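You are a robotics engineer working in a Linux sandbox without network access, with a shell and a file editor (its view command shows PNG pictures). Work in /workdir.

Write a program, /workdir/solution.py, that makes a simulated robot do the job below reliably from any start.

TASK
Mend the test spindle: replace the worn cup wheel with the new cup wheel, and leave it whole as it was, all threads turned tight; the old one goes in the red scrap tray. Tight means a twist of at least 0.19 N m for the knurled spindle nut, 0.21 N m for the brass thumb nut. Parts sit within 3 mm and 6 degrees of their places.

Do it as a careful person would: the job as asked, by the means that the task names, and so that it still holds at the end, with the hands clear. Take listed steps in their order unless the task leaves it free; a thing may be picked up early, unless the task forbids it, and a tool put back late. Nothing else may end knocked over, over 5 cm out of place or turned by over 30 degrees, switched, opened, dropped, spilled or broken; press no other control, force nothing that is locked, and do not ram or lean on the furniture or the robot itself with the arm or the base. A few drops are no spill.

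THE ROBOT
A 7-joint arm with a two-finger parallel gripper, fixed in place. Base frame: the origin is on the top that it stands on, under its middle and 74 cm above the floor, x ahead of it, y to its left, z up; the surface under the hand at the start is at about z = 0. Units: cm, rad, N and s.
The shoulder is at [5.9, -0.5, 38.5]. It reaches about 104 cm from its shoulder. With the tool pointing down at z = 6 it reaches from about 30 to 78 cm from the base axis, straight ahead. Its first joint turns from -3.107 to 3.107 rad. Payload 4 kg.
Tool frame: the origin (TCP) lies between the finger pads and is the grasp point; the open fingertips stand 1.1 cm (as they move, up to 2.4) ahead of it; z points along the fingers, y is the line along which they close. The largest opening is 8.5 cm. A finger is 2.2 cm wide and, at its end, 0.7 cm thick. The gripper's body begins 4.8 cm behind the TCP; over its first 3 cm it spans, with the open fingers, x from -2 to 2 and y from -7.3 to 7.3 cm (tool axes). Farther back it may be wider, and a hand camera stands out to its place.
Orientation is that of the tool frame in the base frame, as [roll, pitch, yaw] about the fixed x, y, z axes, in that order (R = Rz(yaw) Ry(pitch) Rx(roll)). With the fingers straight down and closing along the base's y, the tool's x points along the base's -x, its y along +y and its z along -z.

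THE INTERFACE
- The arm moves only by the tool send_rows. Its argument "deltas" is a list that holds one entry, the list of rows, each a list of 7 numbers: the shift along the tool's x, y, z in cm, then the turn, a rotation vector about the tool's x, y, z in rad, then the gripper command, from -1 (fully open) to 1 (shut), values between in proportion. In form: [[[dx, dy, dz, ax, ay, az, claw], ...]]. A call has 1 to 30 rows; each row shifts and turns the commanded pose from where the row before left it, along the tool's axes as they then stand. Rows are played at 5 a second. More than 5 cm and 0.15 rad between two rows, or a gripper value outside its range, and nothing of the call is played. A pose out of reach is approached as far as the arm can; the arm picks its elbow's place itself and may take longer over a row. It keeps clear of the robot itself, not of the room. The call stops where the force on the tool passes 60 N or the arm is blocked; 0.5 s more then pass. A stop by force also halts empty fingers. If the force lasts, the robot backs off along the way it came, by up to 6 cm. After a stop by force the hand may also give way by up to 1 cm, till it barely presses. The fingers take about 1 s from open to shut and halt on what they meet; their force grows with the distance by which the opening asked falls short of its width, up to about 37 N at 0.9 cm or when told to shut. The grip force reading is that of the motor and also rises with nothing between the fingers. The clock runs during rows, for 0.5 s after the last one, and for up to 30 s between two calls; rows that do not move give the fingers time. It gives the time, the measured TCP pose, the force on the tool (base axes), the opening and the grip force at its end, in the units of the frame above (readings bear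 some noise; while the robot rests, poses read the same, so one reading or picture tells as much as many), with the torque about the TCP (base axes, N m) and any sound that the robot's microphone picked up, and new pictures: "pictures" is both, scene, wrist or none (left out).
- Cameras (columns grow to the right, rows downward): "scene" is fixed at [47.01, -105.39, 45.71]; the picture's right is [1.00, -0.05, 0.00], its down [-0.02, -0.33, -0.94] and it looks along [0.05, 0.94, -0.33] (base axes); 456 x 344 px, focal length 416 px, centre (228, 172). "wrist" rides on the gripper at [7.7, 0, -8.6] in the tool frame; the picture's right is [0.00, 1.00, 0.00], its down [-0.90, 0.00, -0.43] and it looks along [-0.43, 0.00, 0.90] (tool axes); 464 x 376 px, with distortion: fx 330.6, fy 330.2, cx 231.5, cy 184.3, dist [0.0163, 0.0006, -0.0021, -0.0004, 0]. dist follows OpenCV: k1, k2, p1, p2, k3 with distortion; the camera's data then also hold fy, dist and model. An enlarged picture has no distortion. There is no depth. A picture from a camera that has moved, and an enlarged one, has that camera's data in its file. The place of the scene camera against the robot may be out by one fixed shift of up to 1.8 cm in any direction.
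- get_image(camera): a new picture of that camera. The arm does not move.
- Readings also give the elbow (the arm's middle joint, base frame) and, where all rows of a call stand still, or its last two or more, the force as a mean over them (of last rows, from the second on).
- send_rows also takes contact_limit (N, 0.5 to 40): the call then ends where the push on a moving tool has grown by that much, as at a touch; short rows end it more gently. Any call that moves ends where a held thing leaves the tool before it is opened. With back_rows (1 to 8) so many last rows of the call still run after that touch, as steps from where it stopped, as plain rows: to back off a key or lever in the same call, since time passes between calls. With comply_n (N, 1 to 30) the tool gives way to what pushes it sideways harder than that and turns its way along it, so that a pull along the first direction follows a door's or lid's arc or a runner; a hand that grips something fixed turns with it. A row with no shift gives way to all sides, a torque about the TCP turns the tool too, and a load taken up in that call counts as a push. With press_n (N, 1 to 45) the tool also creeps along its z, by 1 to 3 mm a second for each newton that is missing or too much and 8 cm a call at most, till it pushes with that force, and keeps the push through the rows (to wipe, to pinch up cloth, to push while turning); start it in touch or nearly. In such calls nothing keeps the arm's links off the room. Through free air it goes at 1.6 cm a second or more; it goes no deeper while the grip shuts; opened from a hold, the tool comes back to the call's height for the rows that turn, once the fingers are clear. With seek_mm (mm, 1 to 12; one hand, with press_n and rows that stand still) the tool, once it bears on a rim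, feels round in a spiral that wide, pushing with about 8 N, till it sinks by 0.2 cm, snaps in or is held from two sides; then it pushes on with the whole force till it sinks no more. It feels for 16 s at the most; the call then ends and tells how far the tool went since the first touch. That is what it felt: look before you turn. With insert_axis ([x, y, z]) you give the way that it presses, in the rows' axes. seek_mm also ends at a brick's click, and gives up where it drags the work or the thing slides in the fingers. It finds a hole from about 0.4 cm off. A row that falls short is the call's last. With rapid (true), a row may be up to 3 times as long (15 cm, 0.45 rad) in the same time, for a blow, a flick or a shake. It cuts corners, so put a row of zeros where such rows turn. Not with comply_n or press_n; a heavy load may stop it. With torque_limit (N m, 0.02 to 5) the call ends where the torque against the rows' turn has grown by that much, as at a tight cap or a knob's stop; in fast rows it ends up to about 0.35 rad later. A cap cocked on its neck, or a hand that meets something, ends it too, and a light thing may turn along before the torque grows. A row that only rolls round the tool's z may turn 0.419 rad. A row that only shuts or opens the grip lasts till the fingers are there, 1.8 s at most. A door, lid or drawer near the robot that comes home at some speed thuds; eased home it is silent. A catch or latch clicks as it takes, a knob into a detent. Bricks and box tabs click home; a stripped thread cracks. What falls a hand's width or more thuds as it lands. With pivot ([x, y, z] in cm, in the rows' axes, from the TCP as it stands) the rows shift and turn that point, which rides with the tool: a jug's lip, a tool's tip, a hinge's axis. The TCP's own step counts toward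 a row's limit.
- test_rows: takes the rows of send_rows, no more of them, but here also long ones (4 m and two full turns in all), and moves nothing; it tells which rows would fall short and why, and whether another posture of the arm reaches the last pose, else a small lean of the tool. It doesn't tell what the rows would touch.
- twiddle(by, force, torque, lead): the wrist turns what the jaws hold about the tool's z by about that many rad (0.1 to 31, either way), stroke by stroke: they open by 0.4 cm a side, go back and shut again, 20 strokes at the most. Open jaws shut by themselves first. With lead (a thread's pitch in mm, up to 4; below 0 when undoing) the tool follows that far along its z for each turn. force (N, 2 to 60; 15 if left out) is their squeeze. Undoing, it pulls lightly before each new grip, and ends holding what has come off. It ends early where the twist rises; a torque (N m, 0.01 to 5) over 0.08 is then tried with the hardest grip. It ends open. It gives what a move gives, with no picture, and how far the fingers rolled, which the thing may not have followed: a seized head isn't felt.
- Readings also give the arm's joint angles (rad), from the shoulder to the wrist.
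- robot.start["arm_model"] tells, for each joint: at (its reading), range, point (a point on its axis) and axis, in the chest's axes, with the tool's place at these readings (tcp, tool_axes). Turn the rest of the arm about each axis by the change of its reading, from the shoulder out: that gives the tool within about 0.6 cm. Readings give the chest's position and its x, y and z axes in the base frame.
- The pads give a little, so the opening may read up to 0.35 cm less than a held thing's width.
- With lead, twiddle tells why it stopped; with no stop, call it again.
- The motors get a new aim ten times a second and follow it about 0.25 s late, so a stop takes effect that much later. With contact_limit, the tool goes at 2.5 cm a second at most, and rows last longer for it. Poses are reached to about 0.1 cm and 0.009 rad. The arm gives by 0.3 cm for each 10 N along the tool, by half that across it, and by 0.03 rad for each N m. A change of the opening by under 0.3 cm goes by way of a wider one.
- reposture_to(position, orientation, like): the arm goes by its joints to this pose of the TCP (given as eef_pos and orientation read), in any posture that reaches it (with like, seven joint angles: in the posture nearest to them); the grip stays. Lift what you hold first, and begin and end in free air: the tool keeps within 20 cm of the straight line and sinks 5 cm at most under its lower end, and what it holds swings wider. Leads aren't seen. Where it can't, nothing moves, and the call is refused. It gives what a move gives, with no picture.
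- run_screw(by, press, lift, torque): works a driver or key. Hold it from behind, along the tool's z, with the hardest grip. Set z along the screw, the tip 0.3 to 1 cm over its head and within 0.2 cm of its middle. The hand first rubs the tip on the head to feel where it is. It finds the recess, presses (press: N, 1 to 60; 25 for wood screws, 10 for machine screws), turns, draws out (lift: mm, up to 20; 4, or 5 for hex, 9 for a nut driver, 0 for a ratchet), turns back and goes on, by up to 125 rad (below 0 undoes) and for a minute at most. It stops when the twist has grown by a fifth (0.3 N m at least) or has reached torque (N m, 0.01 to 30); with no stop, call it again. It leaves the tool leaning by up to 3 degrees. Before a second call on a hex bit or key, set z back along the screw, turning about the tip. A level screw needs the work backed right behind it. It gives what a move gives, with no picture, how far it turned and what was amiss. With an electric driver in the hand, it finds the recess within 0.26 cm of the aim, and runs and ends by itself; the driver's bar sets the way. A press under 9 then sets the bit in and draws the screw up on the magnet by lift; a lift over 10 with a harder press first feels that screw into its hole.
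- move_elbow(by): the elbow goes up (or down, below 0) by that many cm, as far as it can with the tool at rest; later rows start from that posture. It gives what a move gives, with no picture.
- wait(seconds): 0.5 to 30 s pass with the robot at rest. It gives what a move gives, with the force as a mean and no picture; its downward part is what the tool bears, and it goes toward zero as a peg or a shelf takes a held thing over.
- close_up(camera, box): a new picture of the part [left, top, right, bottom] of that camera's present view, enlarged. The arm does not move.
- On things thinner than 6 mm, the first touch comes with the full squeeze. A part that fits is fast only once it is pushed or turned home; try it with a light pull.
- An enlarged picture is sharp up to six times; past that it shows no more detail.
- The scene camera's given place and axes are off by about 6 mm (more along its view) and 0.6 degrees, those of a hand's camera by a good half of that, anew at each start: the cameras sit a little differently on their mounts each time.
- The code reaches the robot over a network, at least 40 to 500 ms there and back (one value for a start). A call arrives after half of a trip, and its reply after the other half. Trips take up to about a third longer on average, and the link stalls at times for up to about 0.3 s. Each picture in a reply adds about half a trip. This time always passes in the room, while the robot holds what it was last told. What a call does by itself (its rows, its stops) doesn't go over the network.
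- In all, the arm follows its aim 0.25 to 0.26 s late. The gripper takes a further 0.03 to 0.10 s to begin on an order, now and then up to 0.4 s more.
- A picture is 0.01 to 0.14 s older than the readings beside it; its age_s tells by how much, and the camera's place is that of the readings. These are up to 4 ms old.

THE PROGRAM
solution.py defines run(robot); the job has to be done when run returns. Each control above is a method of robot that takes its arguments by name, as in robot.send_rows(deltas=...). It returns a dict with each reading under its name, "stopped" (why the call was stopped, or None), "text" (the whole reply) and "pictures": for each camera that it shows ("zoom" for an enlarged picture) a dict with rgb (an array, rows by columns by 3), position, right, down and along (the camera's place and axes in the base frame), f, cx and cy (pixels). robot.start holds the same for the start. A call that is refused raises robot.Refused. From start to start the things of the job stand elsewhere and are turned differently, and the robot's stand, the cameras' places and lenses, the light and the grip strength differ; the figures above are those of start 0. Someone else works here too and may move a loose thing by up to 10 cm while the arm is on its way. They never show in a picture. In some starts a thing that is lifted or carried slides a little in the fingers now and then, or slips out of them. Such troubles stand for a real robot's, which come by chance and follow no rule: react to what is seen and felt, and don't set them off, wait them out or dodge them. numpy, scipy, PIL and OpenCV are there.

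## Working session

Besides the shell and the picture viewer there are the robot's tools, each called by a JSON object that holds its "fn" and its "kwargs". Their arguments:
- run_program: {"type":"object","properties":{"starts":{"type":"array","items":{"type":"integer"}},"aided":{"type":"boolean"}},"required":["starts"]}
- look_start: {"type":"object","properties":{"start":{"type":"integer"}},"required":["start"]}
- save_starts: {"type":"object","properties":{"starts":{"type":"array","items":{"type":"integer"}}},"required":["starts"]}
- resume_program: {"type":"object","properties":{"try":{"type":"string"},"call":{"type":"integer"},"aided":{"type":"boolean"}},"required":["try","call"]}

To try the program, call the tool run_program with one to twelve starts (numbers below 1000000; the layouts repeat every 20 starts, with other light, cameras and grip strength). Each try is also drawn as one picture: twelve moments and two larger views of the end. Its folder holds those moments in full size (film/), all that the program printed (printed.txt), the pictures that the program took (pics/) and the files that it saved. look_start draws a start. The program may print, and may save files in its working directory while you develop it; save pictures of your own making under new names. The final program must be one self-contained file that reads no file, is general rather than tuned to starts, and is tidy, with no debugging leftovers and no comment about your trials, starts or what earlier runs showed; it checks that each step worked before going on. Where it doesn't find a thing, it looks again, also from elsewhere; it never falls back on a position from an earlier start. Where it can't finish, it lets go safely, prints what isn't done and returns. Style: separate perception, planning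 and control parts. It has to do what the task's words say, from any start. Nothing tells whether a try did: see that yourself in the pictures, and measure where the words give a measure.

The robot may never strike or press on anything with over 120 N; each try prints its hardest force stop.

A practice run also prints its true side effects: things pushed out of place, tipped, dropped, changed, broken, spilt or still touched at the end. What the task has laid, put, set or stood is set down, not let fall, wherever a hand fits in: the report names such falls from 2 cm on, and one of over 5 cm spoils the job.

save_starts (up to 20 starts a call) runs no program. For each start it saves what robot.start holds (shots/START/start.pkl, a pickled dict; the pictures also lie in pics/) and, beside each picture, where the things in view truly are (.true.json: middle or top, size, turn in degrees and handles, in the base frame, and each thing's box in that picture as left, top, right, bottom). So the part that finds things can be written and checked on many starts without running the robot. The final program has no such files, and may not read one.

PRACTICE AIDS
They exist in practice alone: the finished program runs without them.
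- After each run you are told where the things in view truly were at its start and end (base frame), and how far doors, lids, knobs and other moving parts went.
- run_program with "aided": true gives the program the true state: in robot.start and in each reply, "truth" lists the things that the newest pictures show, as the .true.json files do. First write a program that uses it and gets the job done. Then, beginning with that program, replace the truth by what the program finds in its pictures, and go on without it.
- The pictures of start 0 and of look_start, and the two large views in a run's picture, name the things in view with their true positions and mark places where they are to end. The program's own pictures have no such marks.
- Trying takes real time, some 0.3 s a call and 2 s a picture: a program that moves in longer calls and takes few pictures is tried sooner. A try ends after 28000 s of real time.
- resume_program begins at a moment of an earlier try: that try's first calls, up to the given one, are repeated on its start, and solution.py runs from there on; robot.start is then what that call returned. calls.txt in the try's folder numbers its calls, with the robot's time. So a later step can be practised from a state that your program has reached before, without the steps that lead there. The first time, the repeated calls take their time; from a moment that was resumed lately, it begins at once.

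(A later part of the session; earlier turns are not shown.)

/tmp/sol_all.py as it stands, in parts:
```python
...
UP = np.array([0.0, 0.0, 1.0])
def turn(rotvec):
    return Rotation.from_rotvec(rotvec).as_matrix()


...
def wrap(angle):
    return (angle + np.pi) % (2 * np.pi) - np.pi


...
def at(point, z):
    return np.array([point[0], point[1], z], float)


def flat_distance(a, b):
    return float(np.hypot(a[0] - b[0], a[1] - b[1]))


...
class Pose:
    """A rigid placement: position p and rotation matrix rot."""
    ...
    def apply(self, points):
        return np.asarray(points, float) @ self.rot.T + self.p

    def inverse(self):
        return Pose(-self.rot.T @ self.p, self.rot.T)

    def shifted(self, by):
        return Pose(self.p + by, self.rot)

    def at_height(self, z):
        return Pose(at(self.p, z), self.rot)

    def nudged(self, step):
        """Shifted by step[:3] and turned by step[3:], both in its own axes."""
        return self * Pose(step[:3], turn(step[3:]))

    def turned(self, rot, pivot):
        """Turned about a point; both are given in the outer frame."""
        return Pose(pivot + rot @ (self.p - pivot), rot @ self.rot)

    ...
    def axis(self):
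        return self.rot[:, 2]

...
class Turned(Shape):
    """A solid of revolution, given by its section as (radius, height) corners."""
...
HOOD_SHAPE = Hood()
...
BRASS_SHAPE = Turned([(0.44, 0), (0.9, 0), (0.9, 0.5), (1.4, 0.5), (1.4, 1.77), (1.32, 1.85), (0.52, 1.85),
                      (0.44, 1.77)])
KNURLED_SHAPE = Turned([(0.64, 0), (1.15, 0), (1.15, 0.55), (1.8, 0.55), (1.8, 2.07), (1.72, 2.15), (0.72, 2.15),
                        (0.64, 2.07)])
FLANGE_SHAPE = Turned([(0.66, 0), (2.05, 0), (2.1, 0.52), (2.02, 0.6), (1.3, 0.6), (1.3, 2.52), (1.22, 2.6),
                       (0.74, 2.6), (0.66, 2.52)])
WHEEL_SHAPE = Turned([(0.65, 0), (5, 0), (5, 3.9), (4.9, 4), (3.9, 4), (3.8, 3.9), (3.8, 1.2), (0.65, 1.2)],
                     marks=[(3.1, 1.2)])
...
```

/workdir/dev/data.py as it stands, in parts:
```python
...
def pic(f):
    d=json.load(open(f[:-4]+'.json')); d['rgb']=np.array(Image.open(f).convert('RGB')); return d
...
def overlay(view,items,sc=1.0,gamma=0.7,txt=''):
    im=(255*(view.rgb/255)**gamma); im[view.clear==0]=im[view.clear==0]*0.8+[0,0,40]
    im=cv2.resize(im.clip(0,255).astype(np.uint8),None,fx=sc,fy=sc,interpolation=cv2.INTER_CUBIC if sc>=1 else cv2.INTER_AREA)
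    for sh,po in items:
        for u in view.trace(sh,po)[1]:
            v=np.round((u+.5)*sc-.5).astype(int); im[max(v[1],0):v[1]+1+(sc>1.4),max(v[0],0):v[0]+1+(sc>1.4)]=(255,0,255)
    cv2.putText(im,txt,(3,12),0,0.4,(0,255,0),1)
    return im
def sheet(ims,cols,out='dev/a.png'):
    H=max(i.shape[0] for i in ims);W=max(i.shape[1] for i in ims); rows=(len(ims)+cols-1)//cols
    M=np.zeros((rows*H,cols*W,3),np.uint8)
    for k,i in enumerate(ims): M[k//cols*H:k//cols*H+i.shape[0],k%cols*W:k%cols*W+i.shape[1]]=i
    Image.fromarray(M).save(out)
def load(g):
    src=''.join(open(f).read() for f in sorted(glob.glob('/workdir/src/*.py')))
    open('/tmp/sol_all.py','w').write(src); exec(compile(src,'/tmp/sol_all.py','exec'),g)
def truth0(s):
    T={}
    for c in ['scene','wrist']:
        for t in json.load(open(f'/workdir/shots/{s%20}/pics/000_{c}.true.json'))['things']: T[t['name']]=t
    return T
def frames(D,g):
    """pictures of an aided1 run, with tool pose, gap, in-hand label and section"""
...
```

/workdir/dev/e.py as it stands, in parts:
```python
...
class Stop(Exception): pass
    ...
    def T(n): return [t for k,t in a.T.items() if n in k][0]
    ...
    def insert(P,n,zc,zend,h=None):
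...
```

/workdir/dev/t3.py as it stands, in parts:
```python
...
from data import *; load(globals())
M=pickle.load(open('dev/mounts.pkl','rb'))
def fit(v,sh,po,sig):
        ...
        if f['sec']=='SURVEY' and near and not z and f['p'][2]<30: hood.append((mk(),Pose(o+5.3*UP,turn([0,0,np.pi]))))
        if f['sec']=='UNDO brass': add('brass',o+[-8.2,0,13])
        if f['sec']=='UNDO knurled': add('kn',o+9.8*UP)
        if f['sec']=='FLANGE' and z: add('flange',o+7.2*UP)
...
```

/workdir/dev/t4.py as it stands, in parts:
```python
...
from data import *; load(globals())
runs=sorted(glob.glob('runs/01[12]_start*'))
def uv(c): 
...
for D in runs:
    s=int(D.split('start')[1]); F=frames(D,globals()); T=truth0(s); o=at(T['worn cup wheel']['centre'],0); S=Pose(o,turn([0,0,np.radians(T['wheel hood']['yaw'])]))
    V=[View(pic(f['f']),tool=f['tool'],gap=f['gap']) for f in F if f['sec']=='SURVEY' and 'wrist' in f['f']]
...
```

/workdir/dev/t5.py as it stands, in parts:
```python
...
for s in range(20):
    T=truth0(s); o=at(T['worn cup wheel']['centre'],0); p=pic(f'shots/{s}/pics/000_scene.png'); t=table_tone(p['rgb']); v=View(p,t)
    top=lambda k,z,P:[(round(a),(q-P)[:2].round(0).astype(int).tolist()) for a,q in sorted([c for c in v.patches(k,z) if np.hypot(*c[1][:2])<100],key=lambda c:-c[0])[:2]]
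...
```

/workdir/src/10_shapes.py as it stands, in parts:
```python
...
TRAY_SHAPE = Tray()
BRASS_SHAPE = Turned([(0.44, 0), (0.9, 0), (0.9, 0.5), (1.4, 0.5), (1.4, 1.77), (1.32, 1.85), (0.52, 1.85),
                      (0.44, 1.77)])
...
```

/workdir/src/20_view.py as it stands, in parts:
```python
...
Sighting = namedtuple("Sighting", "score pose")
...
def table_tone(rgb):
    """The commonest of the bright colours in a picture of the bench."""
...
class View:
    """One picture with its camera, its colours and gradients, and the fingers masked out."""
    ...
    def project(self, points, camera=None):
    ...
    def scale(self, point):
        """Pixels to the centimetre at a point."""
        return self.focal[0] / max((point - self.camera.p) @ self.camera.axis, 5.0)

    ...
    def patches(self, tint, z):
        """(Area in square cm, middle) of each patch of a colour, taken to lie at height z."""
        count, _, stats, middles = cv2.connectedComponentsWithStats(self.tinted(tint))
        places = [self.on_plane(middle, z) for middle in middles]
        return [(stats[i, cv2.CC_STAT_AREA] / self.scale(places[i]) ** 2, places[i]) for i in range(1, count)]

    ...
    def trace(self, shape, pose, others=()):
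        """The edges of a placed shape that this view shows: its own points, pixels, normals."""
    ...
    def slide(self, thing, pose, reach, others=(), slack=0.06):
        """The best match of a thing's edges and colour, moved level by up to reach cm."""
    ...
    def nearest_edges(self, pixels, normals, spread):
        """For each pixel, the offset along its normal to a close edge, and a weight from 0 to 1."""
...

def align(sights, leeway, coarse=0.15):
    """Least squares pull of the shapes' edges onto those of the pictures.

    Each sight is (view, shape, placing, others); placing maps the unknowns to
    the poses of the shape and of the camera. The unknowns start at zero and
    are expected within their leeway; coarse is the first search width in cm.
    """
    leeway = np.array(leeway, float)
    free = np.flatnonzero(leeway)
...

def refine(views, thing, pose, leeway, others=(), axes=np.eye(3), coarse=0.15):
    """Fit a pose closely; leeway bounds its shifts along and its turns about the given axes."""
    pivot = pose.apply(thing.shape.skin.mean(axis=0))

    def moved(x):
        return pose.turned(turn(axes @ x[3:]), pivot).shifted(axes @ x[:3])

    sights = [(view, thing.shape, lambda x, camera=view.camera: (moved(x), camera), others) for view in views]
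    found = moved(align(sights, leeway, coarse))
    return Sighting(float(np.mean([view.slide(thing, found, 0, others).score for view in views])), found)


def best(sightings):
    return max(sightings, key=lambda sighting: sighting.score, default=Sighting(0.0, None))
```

View /workdir/dev/a.png

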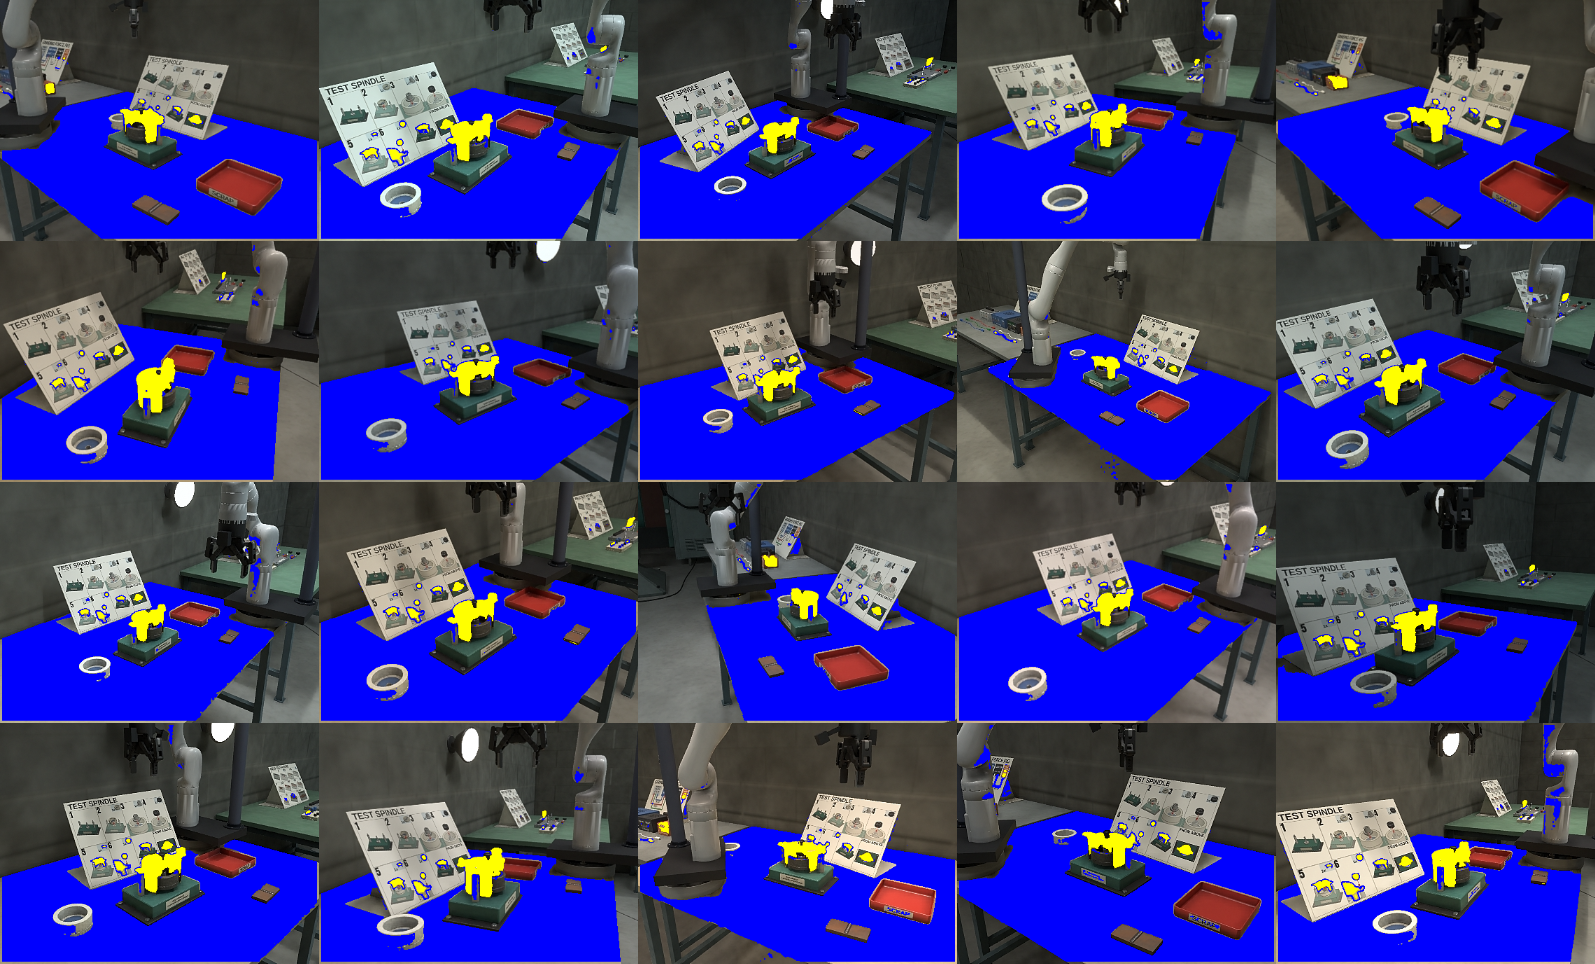

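```bash
cd /workdir && cat > dev/t6.py <<'E'
import sys,pickle,time; sys.path.insert(0,'dev')
from data import *; load(globals())
from types import SimpleNamespace as NS
runs=sorted(glob.glob('runs/01[12]_start*')); res={}
def solve(marks,fix,m):
    def f(x):
        F=fix.nudged([x[6],x[7],0,0,0,x[8]])
        return np.concatenate([((v.project((F*th.seat).apply(P),v.stated.nudged(x[:6]))-px)/(v.scale(F.apply(th.seat.apply(P[0])))*sg)).ravel() for v,th,P,px,sg in marks]+[x[:6]/[.3,.3,.7,.006,.006,.006]])
    x=least_squares(f,np.r_[m,0,0,0],loss='soft_l1',f_scale=0.3,x_scale=[1]*3+[.03]*3+[1,1,.1]).x
    return fix.nudged([x[6],x[7],0,0,0,x[8]]),x[:6]
def joint(marks,fix,m):
    x=align([(v,th.shape,lambda x,v=v,th=th:(fix.nudged([x[6],x[7],0,0,0,x[8]])*th.seat,v.stated.nudged(m+x[:6])),[brass] if th is hood else []) for v,th,*_ in marks],[.3]*3+[.006]*3+[.3,.3,.02],0.1)
    return fix.nudged([x[6],x[7],0,0,0,x[8]]),m+x[:6]
for D in runs:
    t0=time.time()
    s=int(D.split('start')[1]); F=frames(D,globals()); T=truth0(s); o=at(T['worn cup wheel']['centre'],0); S=Pose(o,turn([0,0,np.radians(T['wheel hood']['yaw'])]))
    hood=NS(shape=HOOD_SHAPE,tint='yellow',seat=Pose([0,0,5.3])); brass=NS(shape=BRASS_SHAPE,tint='yellow',seat=Pose([8.2,0,13])); kn=NS(shape=KNURLED_SHAPE,tint='black',seat=Pose([0,0,9.8]))
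    H=[f for f in F if f['sec']=='SURVEY' and flat_distance(f['p'],o)<1 and 'wrist' in f['f']]
    tone=table_tone(pic([f for f in F if f['sec']=='SURVEY'][1]['f'])['rgb']); m=np.zeros(6); marks=[]
    mk=lambda f:View(pic(f['f']),tone,m,f['tool'],f['gap'])
    v=mk(H[0]); c=max(v.patches('yellow',13),key=lambda c:c[0])[1]
    cand=[v.slide(hood,Pose(at(c,5.3+dz),turn(UP*h)),3.5,slack=0.25) for h in np.radians(np.arange(0,360,4)) for dz in (-0.7,0.7)]
    b=best(cand); second=max(c.score for c in cand if abs(wrap(c.pose.heading-b.pose.heading))>0.5)
    fix=b.pose.at_height(0); out=f'{s} {b.score:.2f}/{second:.2f} '
    def err(fix): d=S.inverse()*fix; return f'[{d.p[0]:.2f} {d.p[1]:.2f} {d.heading*8.2:.2f}] '
    for th,fs in ((hood,H),(brass,[f for f in F if f['sec']=='UNDO brass' and not f['held']][:3]),(kn,[f for f in F if f['sec']=='UNDO knurled' and not f['held']][:3])):
        for f in fs:
            v=mk(f); brass.pose=fix*brass.seat; oth=[brass] if th is hood else []
            g=best(v.slide(th,(fix*th.seat).shifted(UP*dz),1.5 if th is hood else .5,oth,slack=0.15 if th is hood else .06) for dz in ((-1,0,1) if not marks else (0,)))
            g=refine([v],th,g.pose,[.5,.5,1,0,0,.1 if th is hood else 0],oth,coarse=0.3 if th is hood else .1); P,px,_,_=v.trace(th.shape,g.pose,oth)
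            marks.append((v,th,P[::4],px[::4],0.15 if th is hood else 0.1)); fix,m=solve(marks,fix,m); out+=f'{g.score:.2f} '
        fj,mj=joint(marks,fix,m); out+=err(fix)+err(fj)
    print(out,m[:3],(mj-m)[:3],round(time.time()-t0)); res[s]=(m,mj,tone,fix)
pickle.dump(res,open('dev/mounts.pkl','wb'))
E
python dev/t6.py
```

```text
0 0.94/0.68 0.94 0.94 0.94 0.95 [-0.03 0.03 -0.05] [-0.03 0.04 -0.04] 0.92 0.96 0.93 [-0.02 0.03 -0.00] [-0.02 0.03 0.00] 0.94 0.96 0.91 [-0.02 0.03 -0.00] [-0.03 0.03 -0.00]  [-0.136  0.161  0.3  ] [-0.003  0.001 -0.001] 2
12 0.96/0.68 0.94 0.94 0.94 0.95 [-0.04 0.04 0.04] [-0.04 0.04 0.04] 0.93 0.98 0.94 [-0.02 0.04 0.01] [-0.02 0.04 0.01] [-0.02 0.04 0.01] [-0.02 0.04 0.01]  [ 0.248 -0.098 -0.414] [ 0.006 -0.    -0.01 ] 2
13 0.97/0.70 0.97 0.97 0.95 0.95 [-0.05 -0.01 -0.07] [-0.05 -0.01 -0.08] 0.98 0.96 0.98 [-0.05 -0.01 0.02] [-0.05 -0.01 0.02] 0.95 0.95 0.97 [-0.04 -0.00 0.01] [-0.04 -0.00 0.01]  [-0.251  0.024  0.167] [-0.005  0.007  0.015] 2
1 0.96/0.68 0.95 0.96 0.93 0.94 [0.03 0.01 0.01] [0.04 0.01 0.00] 0.98 0.95 0.96 [0.04 0.01 0.03] [0.04 0.01 0.02] 0.94 0.94 0.97 [0.04 0.02 0.01] [0.04 0.02 0.02]  [ 0.278 -0.16  -0.559] [-0.004 -0.007 -0.016] 2
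10 0.95/0.67 0.95 0.96 0.94 0.95 [0.05 -0.01 0.05] [0.05 -0.01 0.04] 0.98 0.95 0.98 [0.05 -0.01 0.02] [0.05 -0.01 0.02] 0.95 0.95 0.96 [0.04 0.00 0.01] [0.04 0.00 0.01]  [-0.002 -0.03  -1.429] [-0.007 -0.01  -0.015] 2
11 0.94/0.78 0.96 0.95 0.94 0.95 [0.01 -0.04 0.02] [0.01 -0.04 0.02] 0.94 0.94 0.99 [0.01 -0.04 0.03] [0.01 -0.04 0.03] [0.01 -0.04 0.03] [0.01 -0.04 0.03]  [ 0.258 -0.508 -0.5  ] [-0.003 -0.016 -0.008] 2
14 0.94/0.80 0.92 0.92 0.93 0.94 [-0.02 -0.07 -0.02] [-0.02 -0.07 -0.02] 0.93 0.97 0.95 [-0.02 -0.07 0.03] [-0.02 -0.07 0.03] 0.89 0.96 0.93 [-0.03 -0.05 0.01] [-0.02 -0.05 0.01]  [-0.175  0.019  0.102] [-0.009  0.004 -0.001] 2
17 0.96/0.64 0.94 0.94 0.95 0.95 [-0.02 -0.02 -0.02] [-0.02 -0.02 -0.02] 0.93 0.97 0.96 [-0.01 -0.02 -0.01] [-0.01 -0.02 -0.01] 0.93 0.96 0.93 [-0.01 -0.02 -0.01] [-0.01 -0.02 -0.01]  [-0.068  0.065  0.755] [ 0.    -0.006 -0.016] 2
2 0.95/0.77 0.93 0.94 0.93 0.95 [-0.03 0.00 -0.00] [-0.03 0.00 0.01] 0.96 0.94 0.97 [-0.03 0.01 -0.00] [-0.03 0.00 -0.00] 0.92 0.93 0.95 [-0.03 0.01 -0.01] [-0.03 0.01 -0.01]  [-0.058  0.339  0.186] [0.002 0.009 0.004] 2
3 0.95/0.67 0.96 0.96 0.96 0.95 [-0.00 -0.01 -0.03] [0.00 -0.01 -0.03] 0.98 0.95 0.98 [0.01 -0.00 -0.00] [0.01 -0.00 0.00] 0.96 0.93 0.97 [0.01 0.01 -0.01] [0.01 0.00 -0.01]  [ 0.258 -0.303 -0.781] [-0.007 -0.002  0.009] 2
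4 0.94/0.76 0.94 0.95 0.94 0.96 [-0.05 -0.02 0.01] [-0.05 -0.02 -0.00] 0.95 0.94 0.98 [-0.05 -0.02 -0.02] [-0.05 -0.02 -0.02] 0.93 0.93 0.96 [-0.04 -0.01 -0.02] [-0.05 -0.02 -0.02]  [-0.311  0.293 -0.407] [0.001 0.015 0.029] 2
5 0.95/0.69 0.95 0.94 0.92 0.93 [-0.02 -0.01 0.04] [-0.02 -0.00 0.05] 0.97 0.93 0.97 [-0.01 -0.01 0.02] [-0.02 -0.00 0.01] 0.93 0.92 0.96 [-0.02 0.00 0.01] [-0.02 0.00 0.01]  [0.09  0.006 0.154] [ 0.003 -0.006 -0.012] 2
6 0.97/0.71 0.97 0.96 0.94 0.95 [0.00 -0.06 0.02] [0.00 -0.06 0.03] 0.98 0.96 0.97 [0.00 -0.07 0.03] [0.00 -0.07 0.03] 0.94 0.94 0.96 [0.00 -0.05 0.02] [0.00 -0.06 0.02]  [ 0.076 -0.045 -0.215] [-0.008 -0.007  0.001] 2
7 0.94/0.78 0.94 0.93 0.92 0.95 [-0.00 -0.02 -0.02] [0.00 -0.02 -0.02] 0.93 0.92 0.98 [-0.00 -0.02 0.01] [-0.00 -0.02 0.01] 0.91 0.94 0.97 [-0.01 -0.02 0.01] [-0.01 -0.02 0.01]  [-0.226  0.136  0.065] [-0.003 -0.004  0.003] 2
8 0.94/0.65 0.94 0.95 0.95 0.95 [-0.00 -0.06 0.01] [-0.00 -0.06 0.01] 0.94 0.98 0.94 [-0.01 -0.06 0.03] [-0.01 -0.06 0.04] 0.94 0.97 0.92 [-0.01 -0.06 0.03] [-0.01 -0.06 0.03]  [-0.163 -0.209 -0.723] [ 0.004 -0.006  0.004] 2
```

```bash
cd /workdir && python - <<'E'
s=open('src/20_view.py').read()
a=s.index('def align(')
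s=s[:a]+'''def refine(views, thing, pose, leeway, others=(), axes=np.eye(3), coarse=0.15):
    """Least squares pull of a thing's edges onto those of the pictures.

    leeway is how far the pose may be out, along and about the given axes;
    coarse is the first search width in cm.
    """
    leeway = np.array(leeway, float)
    free = np.flatnonzero(leeway)
    pivot = pose.apply(thing.shape.skin.mean(axis=0))
    x = np.zeros(6)

    def moved(step):
        return pose.turned(turn(axes @ step[3:]), pivot).shifted(axes @ step[:3])

    for spreads in ([coarse, coarse, 0.7 * coarse, 0.1], [0.07, 0.05, 0.05], [0.03, 0.02, 0.02]):
        tracks = []
        for view in views:
            points, pixels, normals, share = view.trace(thing.shape, moved(x), others)
            if share:
                slope = np.stack([((view.project(moved(x + probe).apply(points)) - pixels) * normals).sum(axis=1)
                                  for probe in 1e-4 * np.eye(6)[free]], axis=1) / 1e-4
                tracks.append((view, points, normals, slope, view.scale(pivot)))
        for spread in spreads:
            matrix = np.diag(leeway[free] ** -2.0)
            pull = -matrix @ x[free]
            for view, points, normals, slope, scale in tracks:
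                offsets, weights = view.nearest_edges(view.project(moved(x).apply(points)), normals,
                                                      max(spread * scale, 1.0))
                weights = weights / max(0.06 * scale, 1.5) ** 2
                matrix += slope.T @ (slope * weights[:, None])
                pull += slope.T @ (offsets * weights)
            x[free] += np.linalg.solve(matrix, pull)
    return Sighting(min(view.slide(thing, moved(x), 0, others).score for view in views), moved(x))


def best(sightings):
    return max(sightings, key=lambda sighting: sighting.score, default=Sighting(0.0, None))
'''
open('src/20_view.py','w').write(s)
E
cat > dev/t7.py <<'E'
import sys,pickle,time,collections; sys.path.insert(0,'dev')
from data import *; load(globals())
from types import SimpleNamespace as NS
runs=sorted(glob.glob('runs/01[12]_start*')); res=pickle.load(open('dev/mounts.pkl','rb'))
TH={'hood':NS(shape=HOOD_SHAPE,tint='yellow',g=(0,0,10.5)),'brass':NS(shape=BRASS_SHAPE,tint='yellow',g=(0,0,2.8)),'knurled':NS(shape=KNURLED_SHAPE,tint='black',g=(0,0,2.9)),'flange':NS(shape=FLANGE_SHAPE,tint='grey',g=(0,0,3.3)),'new':NS(shape=WHEEL_SHAPE,tint='grey or blue',g=(0,4.35,4)),'worn':NS(shape=WHEEL_SHAPE,tint='grey or blue',g=(0,4.35,4))}
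E=collections.defaultdict(list); ims=[]
for D in runs:
    s=int(D.split('start')[1]); m,_,tone,fix=res[s]
    for f in frames(D,globals()):
        if not f['held']: continue
        n,c,tilt=f['held']; th=TH[n]; v=View(pic(f['f']),tone,m,f['tool'],f['gap']); T=f['tool']
        cand=[T*Pose(th.g,np.diag([1,-1,-1.])@turn(UP*a)) for a in ((1.571,-1.571) if n=='hood' else (0,))]
        g=best(v.slide(th,p,0.8,slack=0.12) for p in cand); row=[]
        for lw in ([.15,.15,.15,.02,.05,.05 if n=='hood' else 0],[.15,.15,.15,0,0,.05 if n=='hood' else 0]):
            r=refine([v],th,g.pose,lw,axes=T.rot)
            e=T.inverse().apply(r.pose.apply(th.shape.middle))-T.inverse().apply(f['p']+f['R']@c); a=T.rot.T@r.pose.axis
            row+=[r.score,*e,*np.degrees(a[:2])]
        E[n].append(row)
        if row[0]<0.7 or np.abs(row[1:3]).max()>0.16: 
            print(f['f'],n,np.array(row),tilt,f['gap']); ims.append(overlay(v,[(th.shape,r.pose)],0.8,txt=f['f'][9:]))
np.set_printoptions(precision=2,floatmode='fixed')
for n,e in E.items(): e=np.array(e); print(n,len(e),'\n  med',np.median(e,0),'\n  sd ',(np.percentile(e,84,0)-np.percentile(e,16,0))/2,'min',e[:,0].min())
if ims: sheet(ims[:15],5)
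E
python dev/t7.py | tail -50
```

```text
runs/011_start0/pics/160_wrist.png worn [ 0.699  0.061 -0.016 -0.092  0.092 -0.217  0.701  0.068 -0.02  -0.097  0.003  0.004] 0 1.31
runs/011_start0/pics/194_wrist.png new [ 0.698 -0.018 -0.031 -0.1    0.035  0.12   0.698 -0.019 -0.029 -0.096 -0.002 -0.001] 0 1.28
runs/011_start13/pics/159_wrist.png worn [ 0.695  0.095  0.061 -0.078  0.144 -0.377  0.698  0.108  0.058 -0.085  0.    -0.002] 0 1.32
runs/011_start13/pics/180_wrist.png new [ 0.429  0.156  0.144 -0.481 -0.249 -0.986  0.422  0.144  0.113 -0.447 -0.002 -0.002] 1 1.44
runs/011_start13/pics/182_wrist.png new [ 0.383  0.165  0.259 -0.439  1.719  0.778  0.392  0.165  0.264 -0.449 -0.003  0.   ] 1 1.44
runs/012_start1/pics/165_wrist.png worn [ 0.667  0.001  0.058 -0.05   0.261 -0.43   0.664  0.022  0.05  -0.068 -0.     0.006] 0 1.31
runs/012_start1/pics/212_zoom.png flange [ 0.855 -0.291 -0.044  0.178  2.152  0.266  0.822 -0.058 -0.036 -0.044 -0.     0.001] 0 2.59
runs/012_start10/pics/185_wrist.png new [ 0.439 -0.265  0.133 -0.302  1.394  1.586  0.424 -0.22   0.127 -0.326 -0.006  0.001] 0 1.36
runs/012_start10/pics/187_wrist.png new [ 0.464 -0.466  0.223 -0.244  2.459 -0.195  0.449 -0.402  0.175 -0.218  0.004 -0.002] 1 1.36
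runs/012_start17/pics/200_wrist.png new [ 0.688  0.098 -0.018 -0.085  0.313  0.259  0.687  0.105 -0.019 -0.076  0.006  0.007] 0 1.33
runs/012_start2/pics/190_wrist.png new [ 0.476 -0.195  0.068 -0.196 -0.646 -0.079  0.485 -0.224  0.09  -0.167 -0.003 -0.001] 0 1.35
runs/012_start2/pics/192_wrist.png new [ 0.509 -0.271  0.15  -0.207  0.853  0.495  0.495 -0.253  0.114 -0.234  0.001  0.004] 0 1.35
runs/012_start3/pics/189_wrist.png new [ 0.38  -0.096 -0.008 -0.389  1.934  0.429  0.361 -0.087 -0.    -0.369 -0.002 -0.007] 1 1.37
runs/012_start3/pics/192_wrist.png new [ 0.414 -0.018  0.098 -0.304  1.25   0.03   0.381  0.077  0.071 -0.354 -0.002 -0.008] 1 1.37
runs/012_start4/pics/169_wrist.png worn [ 0.652  0.026  0.002 -0.094  0.25  -0.312  0.655  0.042 -0.006 -0.102  0.    -0.004] 0 1.3
runs/012_start4/pics/190_wrist.png new [ 0.655  0.048 -0.041 -0.11   0.269 -0.492  0.71   0.071 -0.062 -0.133  0.004 -0.003] 0 1.27
runs/012_start4/pics/203_wrist.png new [ 0.699  0.106  0.025 -0.119  0.571 -0.251  0.739  0.132  0.009 -0.123  0.    -0.005] 0 1.27
runs/012_start5/pics/165_wrist.png worn [ 0.644  0.091  0.002 -0.053  0.216 -0.556  0.645  0.113 -0.007 -0.071 -0.    -0.001] 0 1.32
runs/012_start5/pics/186_wrist.png new [ 0.446 -0.033  0.095 -0.463  0.57   0.959  0.45  -0.077  0.086 -0.427  0.    -0.001] 0 1.35
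runs/012_start5/pics/188_wrist.png new [ 0.439 -0.015  0.119 -0.403 -0.55  -0.135  0.452 -0.06   0.111 -0.36  -0.001 -0.005] 0 1.35
runs/012_start6/pics/184_wrist.png new [ 0.415 -0.141  0.037 -0.204 -0.218  0.076  0.411 -0.149  0.041 -0.198  0.002 -0.004] 0 1.36
runs/012_start6/pics/186_wrist.png new [ 0.425 -0.264  0.046 -0.276 -0.09   0.479  0.415 -0.263  0.041 -0.276  0.002 -0.003] 1 1.36
runs/012_start6/pics/224_zoom.png flange [ 0.777 -0.238 -0.099  0.129  2.451 -0.11   0.786 -0.024 -0.096 -0.068 -0.     0.   ] 0 2.6
runs/012_start7/pics/171_wrist.png worn [ 0.685  0.002  0.036 -0.081 -0.074 -0.306  0.684  0.005  0.03  -0.091  0.     0.002] 0 1.32
brass 109 
  med [ 0.93 -0.03 -0.00  0.02  0.89 -0.03  0.93  0.01 -0.00 -0.02  0.00  0.00] 
  sd  [0.02 0.05 0.03 0.04 0.60 0.16 0.02 0.05 0.03 0.04 0.00 0.00] min 0.8668980598449707
hood 118 
  med [ 0.88  0.01  0.01 -0.04 -0.07 -0.07  0.87  0.02  0.00 -0.04  0.00  0.00] 
  sd  [0.02 0.05 0.04 0.05 0.93 0.11 0.03 0.05 0.04 0.06 0.00 0.00] min 0.791642963886261
knurled 104 
  med [ 0.92  0.00  0.00 -0.01  0.51 -0.06  0.92  0.03  0.00 -0.04 -0.00  0.00] 
  sd  [0.03 0.05 0.04 0.05 0.33 0.13 0.03 0.05 0.04 0.05 0.00 0.00] min 0.8541640639305115
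flange 104 
  med [ 0.89  0.04 -0.00 -0.07 -0.01 -0.07  0.88  0.04 -0.00 -0.07  0.00  0.00] 
  sd  [0.04 0.05 0.04 0.03 0.21 0.14 0.04 0.05 0.04 0.03 0.00 0.00] min 0.709833025932312
worn 39 
  med [ 0.76  0.03  0.01 -0.07  0.26 -0.17  0.76  0.05  0.00 -0.09 -0.00  0.00] 
  sd  [0.07 0.03 0.04 0.03 0.21 0.14 0.07 0.04 0.04 0.03 0.00 0.00] min 0.6443823172161911
new 77 
  med [ 0.77  0.04  0.01 -0.09  0.31 -0.10  0.76  0.05 -0.00 -0.10  0.00  0.00] 
  sd  [0.08 0.05 0.04 0.05 0.25 0.20 0.06 0.06 0.04 0.05 0.00 0.00] min 0.38042500615119934
```

```bash
cd /workdir && cat > dev/t8.py <<'E'
exec(open('dev/t7.py').read().split('E=collections')[0])
import matplotlib; matplotlib.use('Agg'); import matplotlib.pyplot as plt
R=collections.defaultdict(list); ims={}
for D in runs:
    s=int(D.split('start')[1]); m,_,tone,fix=res[s]
    for f in frames(D,globals()):
        if not f['held'] or f['tool'].axis[2]>-0.99: continue
        n,c,tilt=f['held']; th=TH[n]
        if n=='hood' or tilt: continue
        v=View(pic(f['f']),tone,m,f['tool'],f['gap']); T=f['tool']
        po=Pose(f['p']+f['R']@c-th.shape.middle,turn(UP*T.heading))
        P,px,nr,_=v.trace(th.shape,po); sc=v.scale(po.p+th.shape.middle); off,w=v.nearest_edges(px,nr,max(0.06*sc,1))
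        for p,o,ww in zip(P,off,w): R[n,round(np.hypot(*p[:2]),2),round(p[2],2),int(round(np.arctan2(p[1],p[0])/np.pi*2))%4].append((o/sc,ww))
        if s==7: ims[n]=overlay(v,[(th.shape,refine([v],th,po,[.15,.15,.15,0,0,0]).pose)],1.6)
last=None
for k in sorted(R):
    a=np.array(R[k]); g=a[a[:,1]>0.15]
    if len(a)<100: continue
    if k[:3]!=last: print('\n',k[0],k[1],k[2],end=': '); last=k[:3]
    print(f'q{k[3]} {np.median(g[:,0]):+.03f}({a[:,1].mean():.2f})',end=' ')
sheet([ims[k] for k in ('new','worn','flange','knurled')],2)
E
python dev/t8.py 2>&1 | tail -50
```

```text
Traceback (most recent call last):
  File "/workdir/dev/t8.py", line 2, in <module>
    import matplotlib; matplotlib.use('Agg'); import matplotlib.pyplot as plt
    ^^^^^^^^^^^^^^^^^
ModuleNotFoundError: No module named 'matplotlib'
```

View /workdir/dev/a.png

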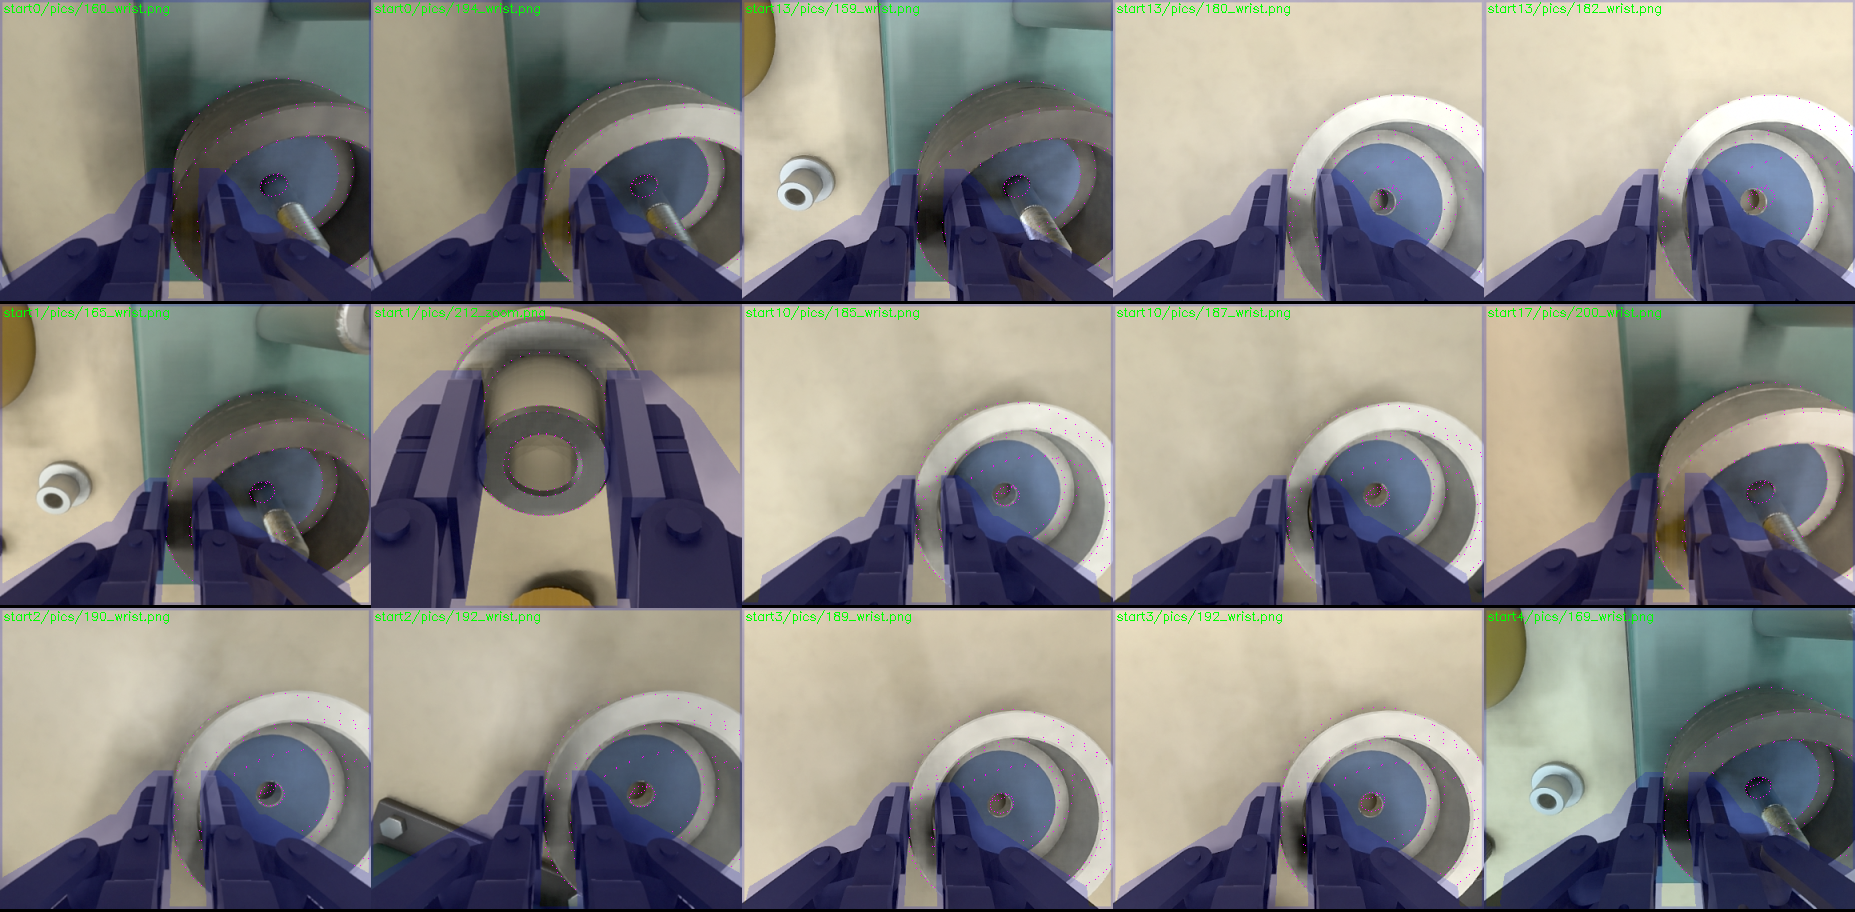

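```bash
cd /workdir && sed -i '/matplotlib/d' dev/t8.py && python dev/t8.py 2>&1 | tail -50
```

```text
 brass 0.44 1.77: q0 -0.012(0.76) q1 -0.010(0.66) q2 +0.000(0.70) q3 -0.008(0.69) 
 brass 0.52 1.85: q0 +0.006(0.78) q1 +0.014(0.71) q2 +0.004(0.75) q3 +0.012(0.69) 
 brass 1.32 1.85: q0 -0.014(0.60) q1 -0.015(0.78) q2 -0.007(0.83) q3 -0.013(0.77) 
 brass 1.4 0.5: q0 +0.031(0.70) q1 +0.009(0.78) q3 +0.005(0.77) 
 brass 1.4 1.77: q0 -0.003(0.72) q1 +0.003(0.77) q2 +0.002(0.84) q3 +0.006(0.74) 
 flange 0.66 2.52: q0 +0.007(0.79) q1 -0.008(0.67) q2 -0.020(0.59) q3 -0.003(0.74) 
 flange 0.74 2.6: q0 +0.024(0.72) q1 +0.013(0.65) q2 -0.009(0.64) q3 +0.020(0.64) 
 flange 1.22 2.6: q0 -0.001(0.70) q1 -0.023(0.70) q2 -0.023(0.60) q3 -0.019(0.73) 
 flange 1.3 0.6: q0 +0.022(0.65) q1 +0.009(0.68) q3 +0.005(0.63) 
 flange 1.3 2.52: q0 +0.015(0.69) q1 +0.003(0.72) q2 -0.018(0.64) q3 +0.005(0.71) 
 flange 2.02 0.6: q0 -0.014(0.67) q1 -0.008(0.75) q3 -0.009(0.70) 
 flange 2.05 0.0: q0 -0.006(0.74) q1 -0.007(0.77) q3 -0.004(0.78) 
 flange 2.1 0.52: q0 +0.005(0.76) q1 -0.000(0.79) q3 -0.006(0.77) 
 knurled 0.64 2.07: q0 -0.001(0.75) q1 -0.009(0.75) q2 -0.009(0.75) q3 -0.011(0.71) 
 knurled 0.72 2.15: q0 +0.014(0.73) q1 +0.018(0.70) q2 +0.005(0.71) q3 +0.013(0.72) 
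 knurled 1.72 2.15: q0 -0.015(0.53) q1 -0.021(0.65) q2 -0.017(0.80) q3 -0.020(0.65) 
 knurled 1.8 0.55: q0 +0.006(0.70) q1 -0.001(0.73) q3 -0.002(0.70) 
 knurled 1.8 2.07: q0 -0.005(0.63) q1 -0.001(0.72) q2 -0.012(0.81) q3 -0.004(0.77) 
 new 0.65 0.0: q2 -0.054(0.36) q3 -0.058(0.31) 
 new 0.65 1.2: q0 -0.029(0.65) q1 -0.011(0.63) q2 +0.001(0.62) q3 +0.004(0.68) 
 new 3.1 1.2: q0 -0.030(0.55) q2 -0.030(0.64) q3 -0.037(0.72) 
 new 3.8 1.2: q2 -0.039(0.39) q3 -0.039(0.45) 
 new 3.8 3.9: q0 -0.027(0.64) q1 -0.016(0.70) q3 -0.052(0.57) 
 new 3.9 4.0: q0 +0.034(0.61) q1 +0.015(0.62) q3 -0.022(0.42) 
 new 4.9 4.0: q0 -0.030(0.22) q1 -0.027(0.46) 
 new 5.0 0.0: q0 -0.002(0.64) q1 +0.001(0.73) 
 new 5.0 3.9: q0 -0.022(0.62) q1 -0.009(0.61) 
 worn 0.65 0.0: q2 -0.068(0.32) q3 -0.062(0.30) 
 worn 0.65 1.2: q0 -0.031(0.70) q1 -0.017(0.71) q2 -0.013(0.57) q3 -0.028(0.58) 
 worn 3.1 1.2: q3 -0.043(0.62) 
 worn 3.8 1.2: q3 -0.060(0.38) 
 worn 3.8 3.9: q0 -0.026(0.57) q3 -0.053(0.56) 
 worn 3.9 4.0: q0 +0.015(0.62) q1 +0.011(0.62) q3 +0.026(0.41) 
 worn 4.9 4.0: q0 -0.028(0.43) q1 -0.035(0.49) 
 worn 5.0 0.0: q0 +0.002(0.68) q1 +0.001(0.70) 
 worn 5.0 3.9: q0 -0.013(0.51) q1 -0.002(0.62) 
```

```bash
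cd /workdir && python - <<'E'
s=open('src/10_shapes.py').read()
a=s.index('BRASS_SHAPE =')
s=s[:a]+'''BRASS_SHAPE = Turned([(0.45, 0), (0.9, 0), (0.9, 0.55), (1.4, 0.55), (1.4, 1.79), (1.34, 1.85), (0.51, 1.85),
                      (0.45, 1.79)])
KNURLED_SHAPE = Turned([(0.65, 0), (1.15, 0), (1.15, 0.56), (1.8, 0.56), (1.8, 2.09), (1.74, 2.15), (0.71, 2.15),
                        (0.65, 2.09)])
FLANGE_SHAPE = Turned([(0.66, 0), (2.06, 0), (2.1, 0.54), (2.04, 0.6), (1.3, 0.6), (1.3, 2.54), (1.24, 2.6),
                       (0.72, 2.6), (0.66, 2.54)])
WHEEL_SHAPE = Turned([(0.67, 0), (5, 0), (5, 3.94), (4.94, 4), (3.88, 4), (3.84, 3.94), (3.84, 1.2), (0.67, 1.2)],
                     marks=[(3.13, 1.2)])

'''
open('src/10_shapes.py','w').write(s)
E
sed -i "s/if not f\['held'\]: continue/if not f['held'] or f['tool'].axis[2]>-0.99: continue/; s/row\[0\]<0.7/row[0]<0.65/" dev/t7.py; python dev/t7.py | tail -30; python dev/t8.py | grep -E 'new|flange'
```

```text
runs/012_start10/pics/225_zoom.png flange [ 0.796 -0.17   0.01   0.121  1.128 -0.895  0.823 -0.047 -0.023  0.001  0.005 -0.002] 0 2.61
runs/012_start4/pics/169_wrist.png worn [ 0.648  0.004 -0.002 -0.051  0.314 -0.291  0.65   0.018 -0.006 -0.053  0.    -0.004] 0 1.3
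brass 109 
  med [ 0.94 -0.02 -0.00  0.03  0.12 -0.01  0.94 -0.01 -0.00  0.03  0.00  0.00] 
  sd  [0.02 0.05 0.03 0.04 0.57 0.16 0.02 0.05 0.03 0.04 0.00 0.00] min 0.8670888543128967
hood 118 
  med [ 0.88  0.01  0.01 -0.04 -0.07 -0.07  0.87  0.02  0.00 -0.04  0.00  0.00] 
  sd  [0.02 0.05 0.04 0.05 0.93 0.11 0.03 0.05 0.04 0.06 0.00 0.00] min 0.791642963886261
knurled 104 
  med [ 0.92 -0.00  0.00  0.01  0.16 -0.05  0.92  0.00  0.00  0.00 -0.00  0.00] 
  sd  [0.03 0.05 0.04 0.05 0.39 0.15 0.02 0.05 0.04 0.05 0.00 0.00] min 0.8494564890861511
flange 104 
  med [ 0.89  0.02  0.00 -0.04 -0.09 -0.03  0.89  0.02  0.00 -0.04  0.00  0.00] 
  sd  [0.06 0.04 0.04 0.03 0.31 0.18 0.05 0.05 0.04 0.03 0.00 0.00] min 0.6880591511726379
worn 39 
  med [ 0.76  0.01  0.01 -0.03  0.20 -0.13  0.76  0.01  0.01 -0.03 -0.00  0.00] 
  sd  [0.06 0.04 0.03 0.04 0.22 0.25 0.06 0.04 0.03 0.03 0.00 0.00] min 0.647659170627594
new 65 
  med [ 0.78  0.02 -0.01 -0.05  0.15 -0.22  0.77  0.03 -0.01 -0.05  0.00  0.00] 
  sd  [0.04 0.05 0.03 0.03 0.21 0.26 0.04 0.05 0.03 0.03 0.00 0.00] min 0.6611916620640239
 flange 0.66 2.54: q0 -0.002(0.79) q1 -0.005(0.67) q2 -0.009(0.61) q3 -0.006(0.74) 
 flange 0.72 2.6: q0 +0.011(0.77) q1 +0.003(0.68) q2 -0.011(0.63) q3 +0.015(0.67) 
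 flange 1.24 2.6: q0 +0.006(0.70) q1 -0.012(0.76) q2 -0.010(0.64) q3 -0.005(0.77) 
 flange 1.3 0.6: q0 +0.022(0.65) q1 +0.009(0.68) q3 +0.005(0.63) 
 flange 1.3 2.54: q0 +0.006(0.71) q1 +0.005(0.74) q2 -0.005(0.66) q3 +0.008(0.71) 
 flange 2.04 0.6: q0 -0.005(0.69) q1 -0.005(0.76) q3 -0.003(0.71) 
 flange 2.06 0.0: q0 -0.001(0.74) q1 -0.001(0.77) q3 -0.001(0.79) 
 flange 2.1 0.54: q0 +0.001(0.77) q1 -0.000(0.79) q3 -0.006(0.77) 
 new 0.67 0.0: q2 -0.044(0.40) q3 -0.049(0.36) 
 new 0.67 1.2: q0 -0.015(0.69) q1 -0.001(0.63) q2 -0.004(0.62) q3 +0.000(0.67) 
 new 3.13 1.2: q0 +0.004(0.56) q2 -0.007(0.71) q3 -0.010(0.81) 
 new 3.84 1.2: q2 -0.047(0.48) q3 -0.028(0.55) 
 new 3.84 3.94: q0 -0.002(0.70) q1 -0.005(0.70) q3 +0.015(0.80) 
 new 3.88 4.0: q0 +0.014(0.68) q1 +0.008(0.66) q3 +0.020(0.43) 
 new 4.94 4.0: q0 -0.025(0.30) q1 -0.009(0.52) 
 new 5.0 0.0: q0 -0.002(0.64) q1 +0.001(0.73) 
 new 5.0 3.94: q0 -0.026(0.57) q1 -0.005(0.62) 
```

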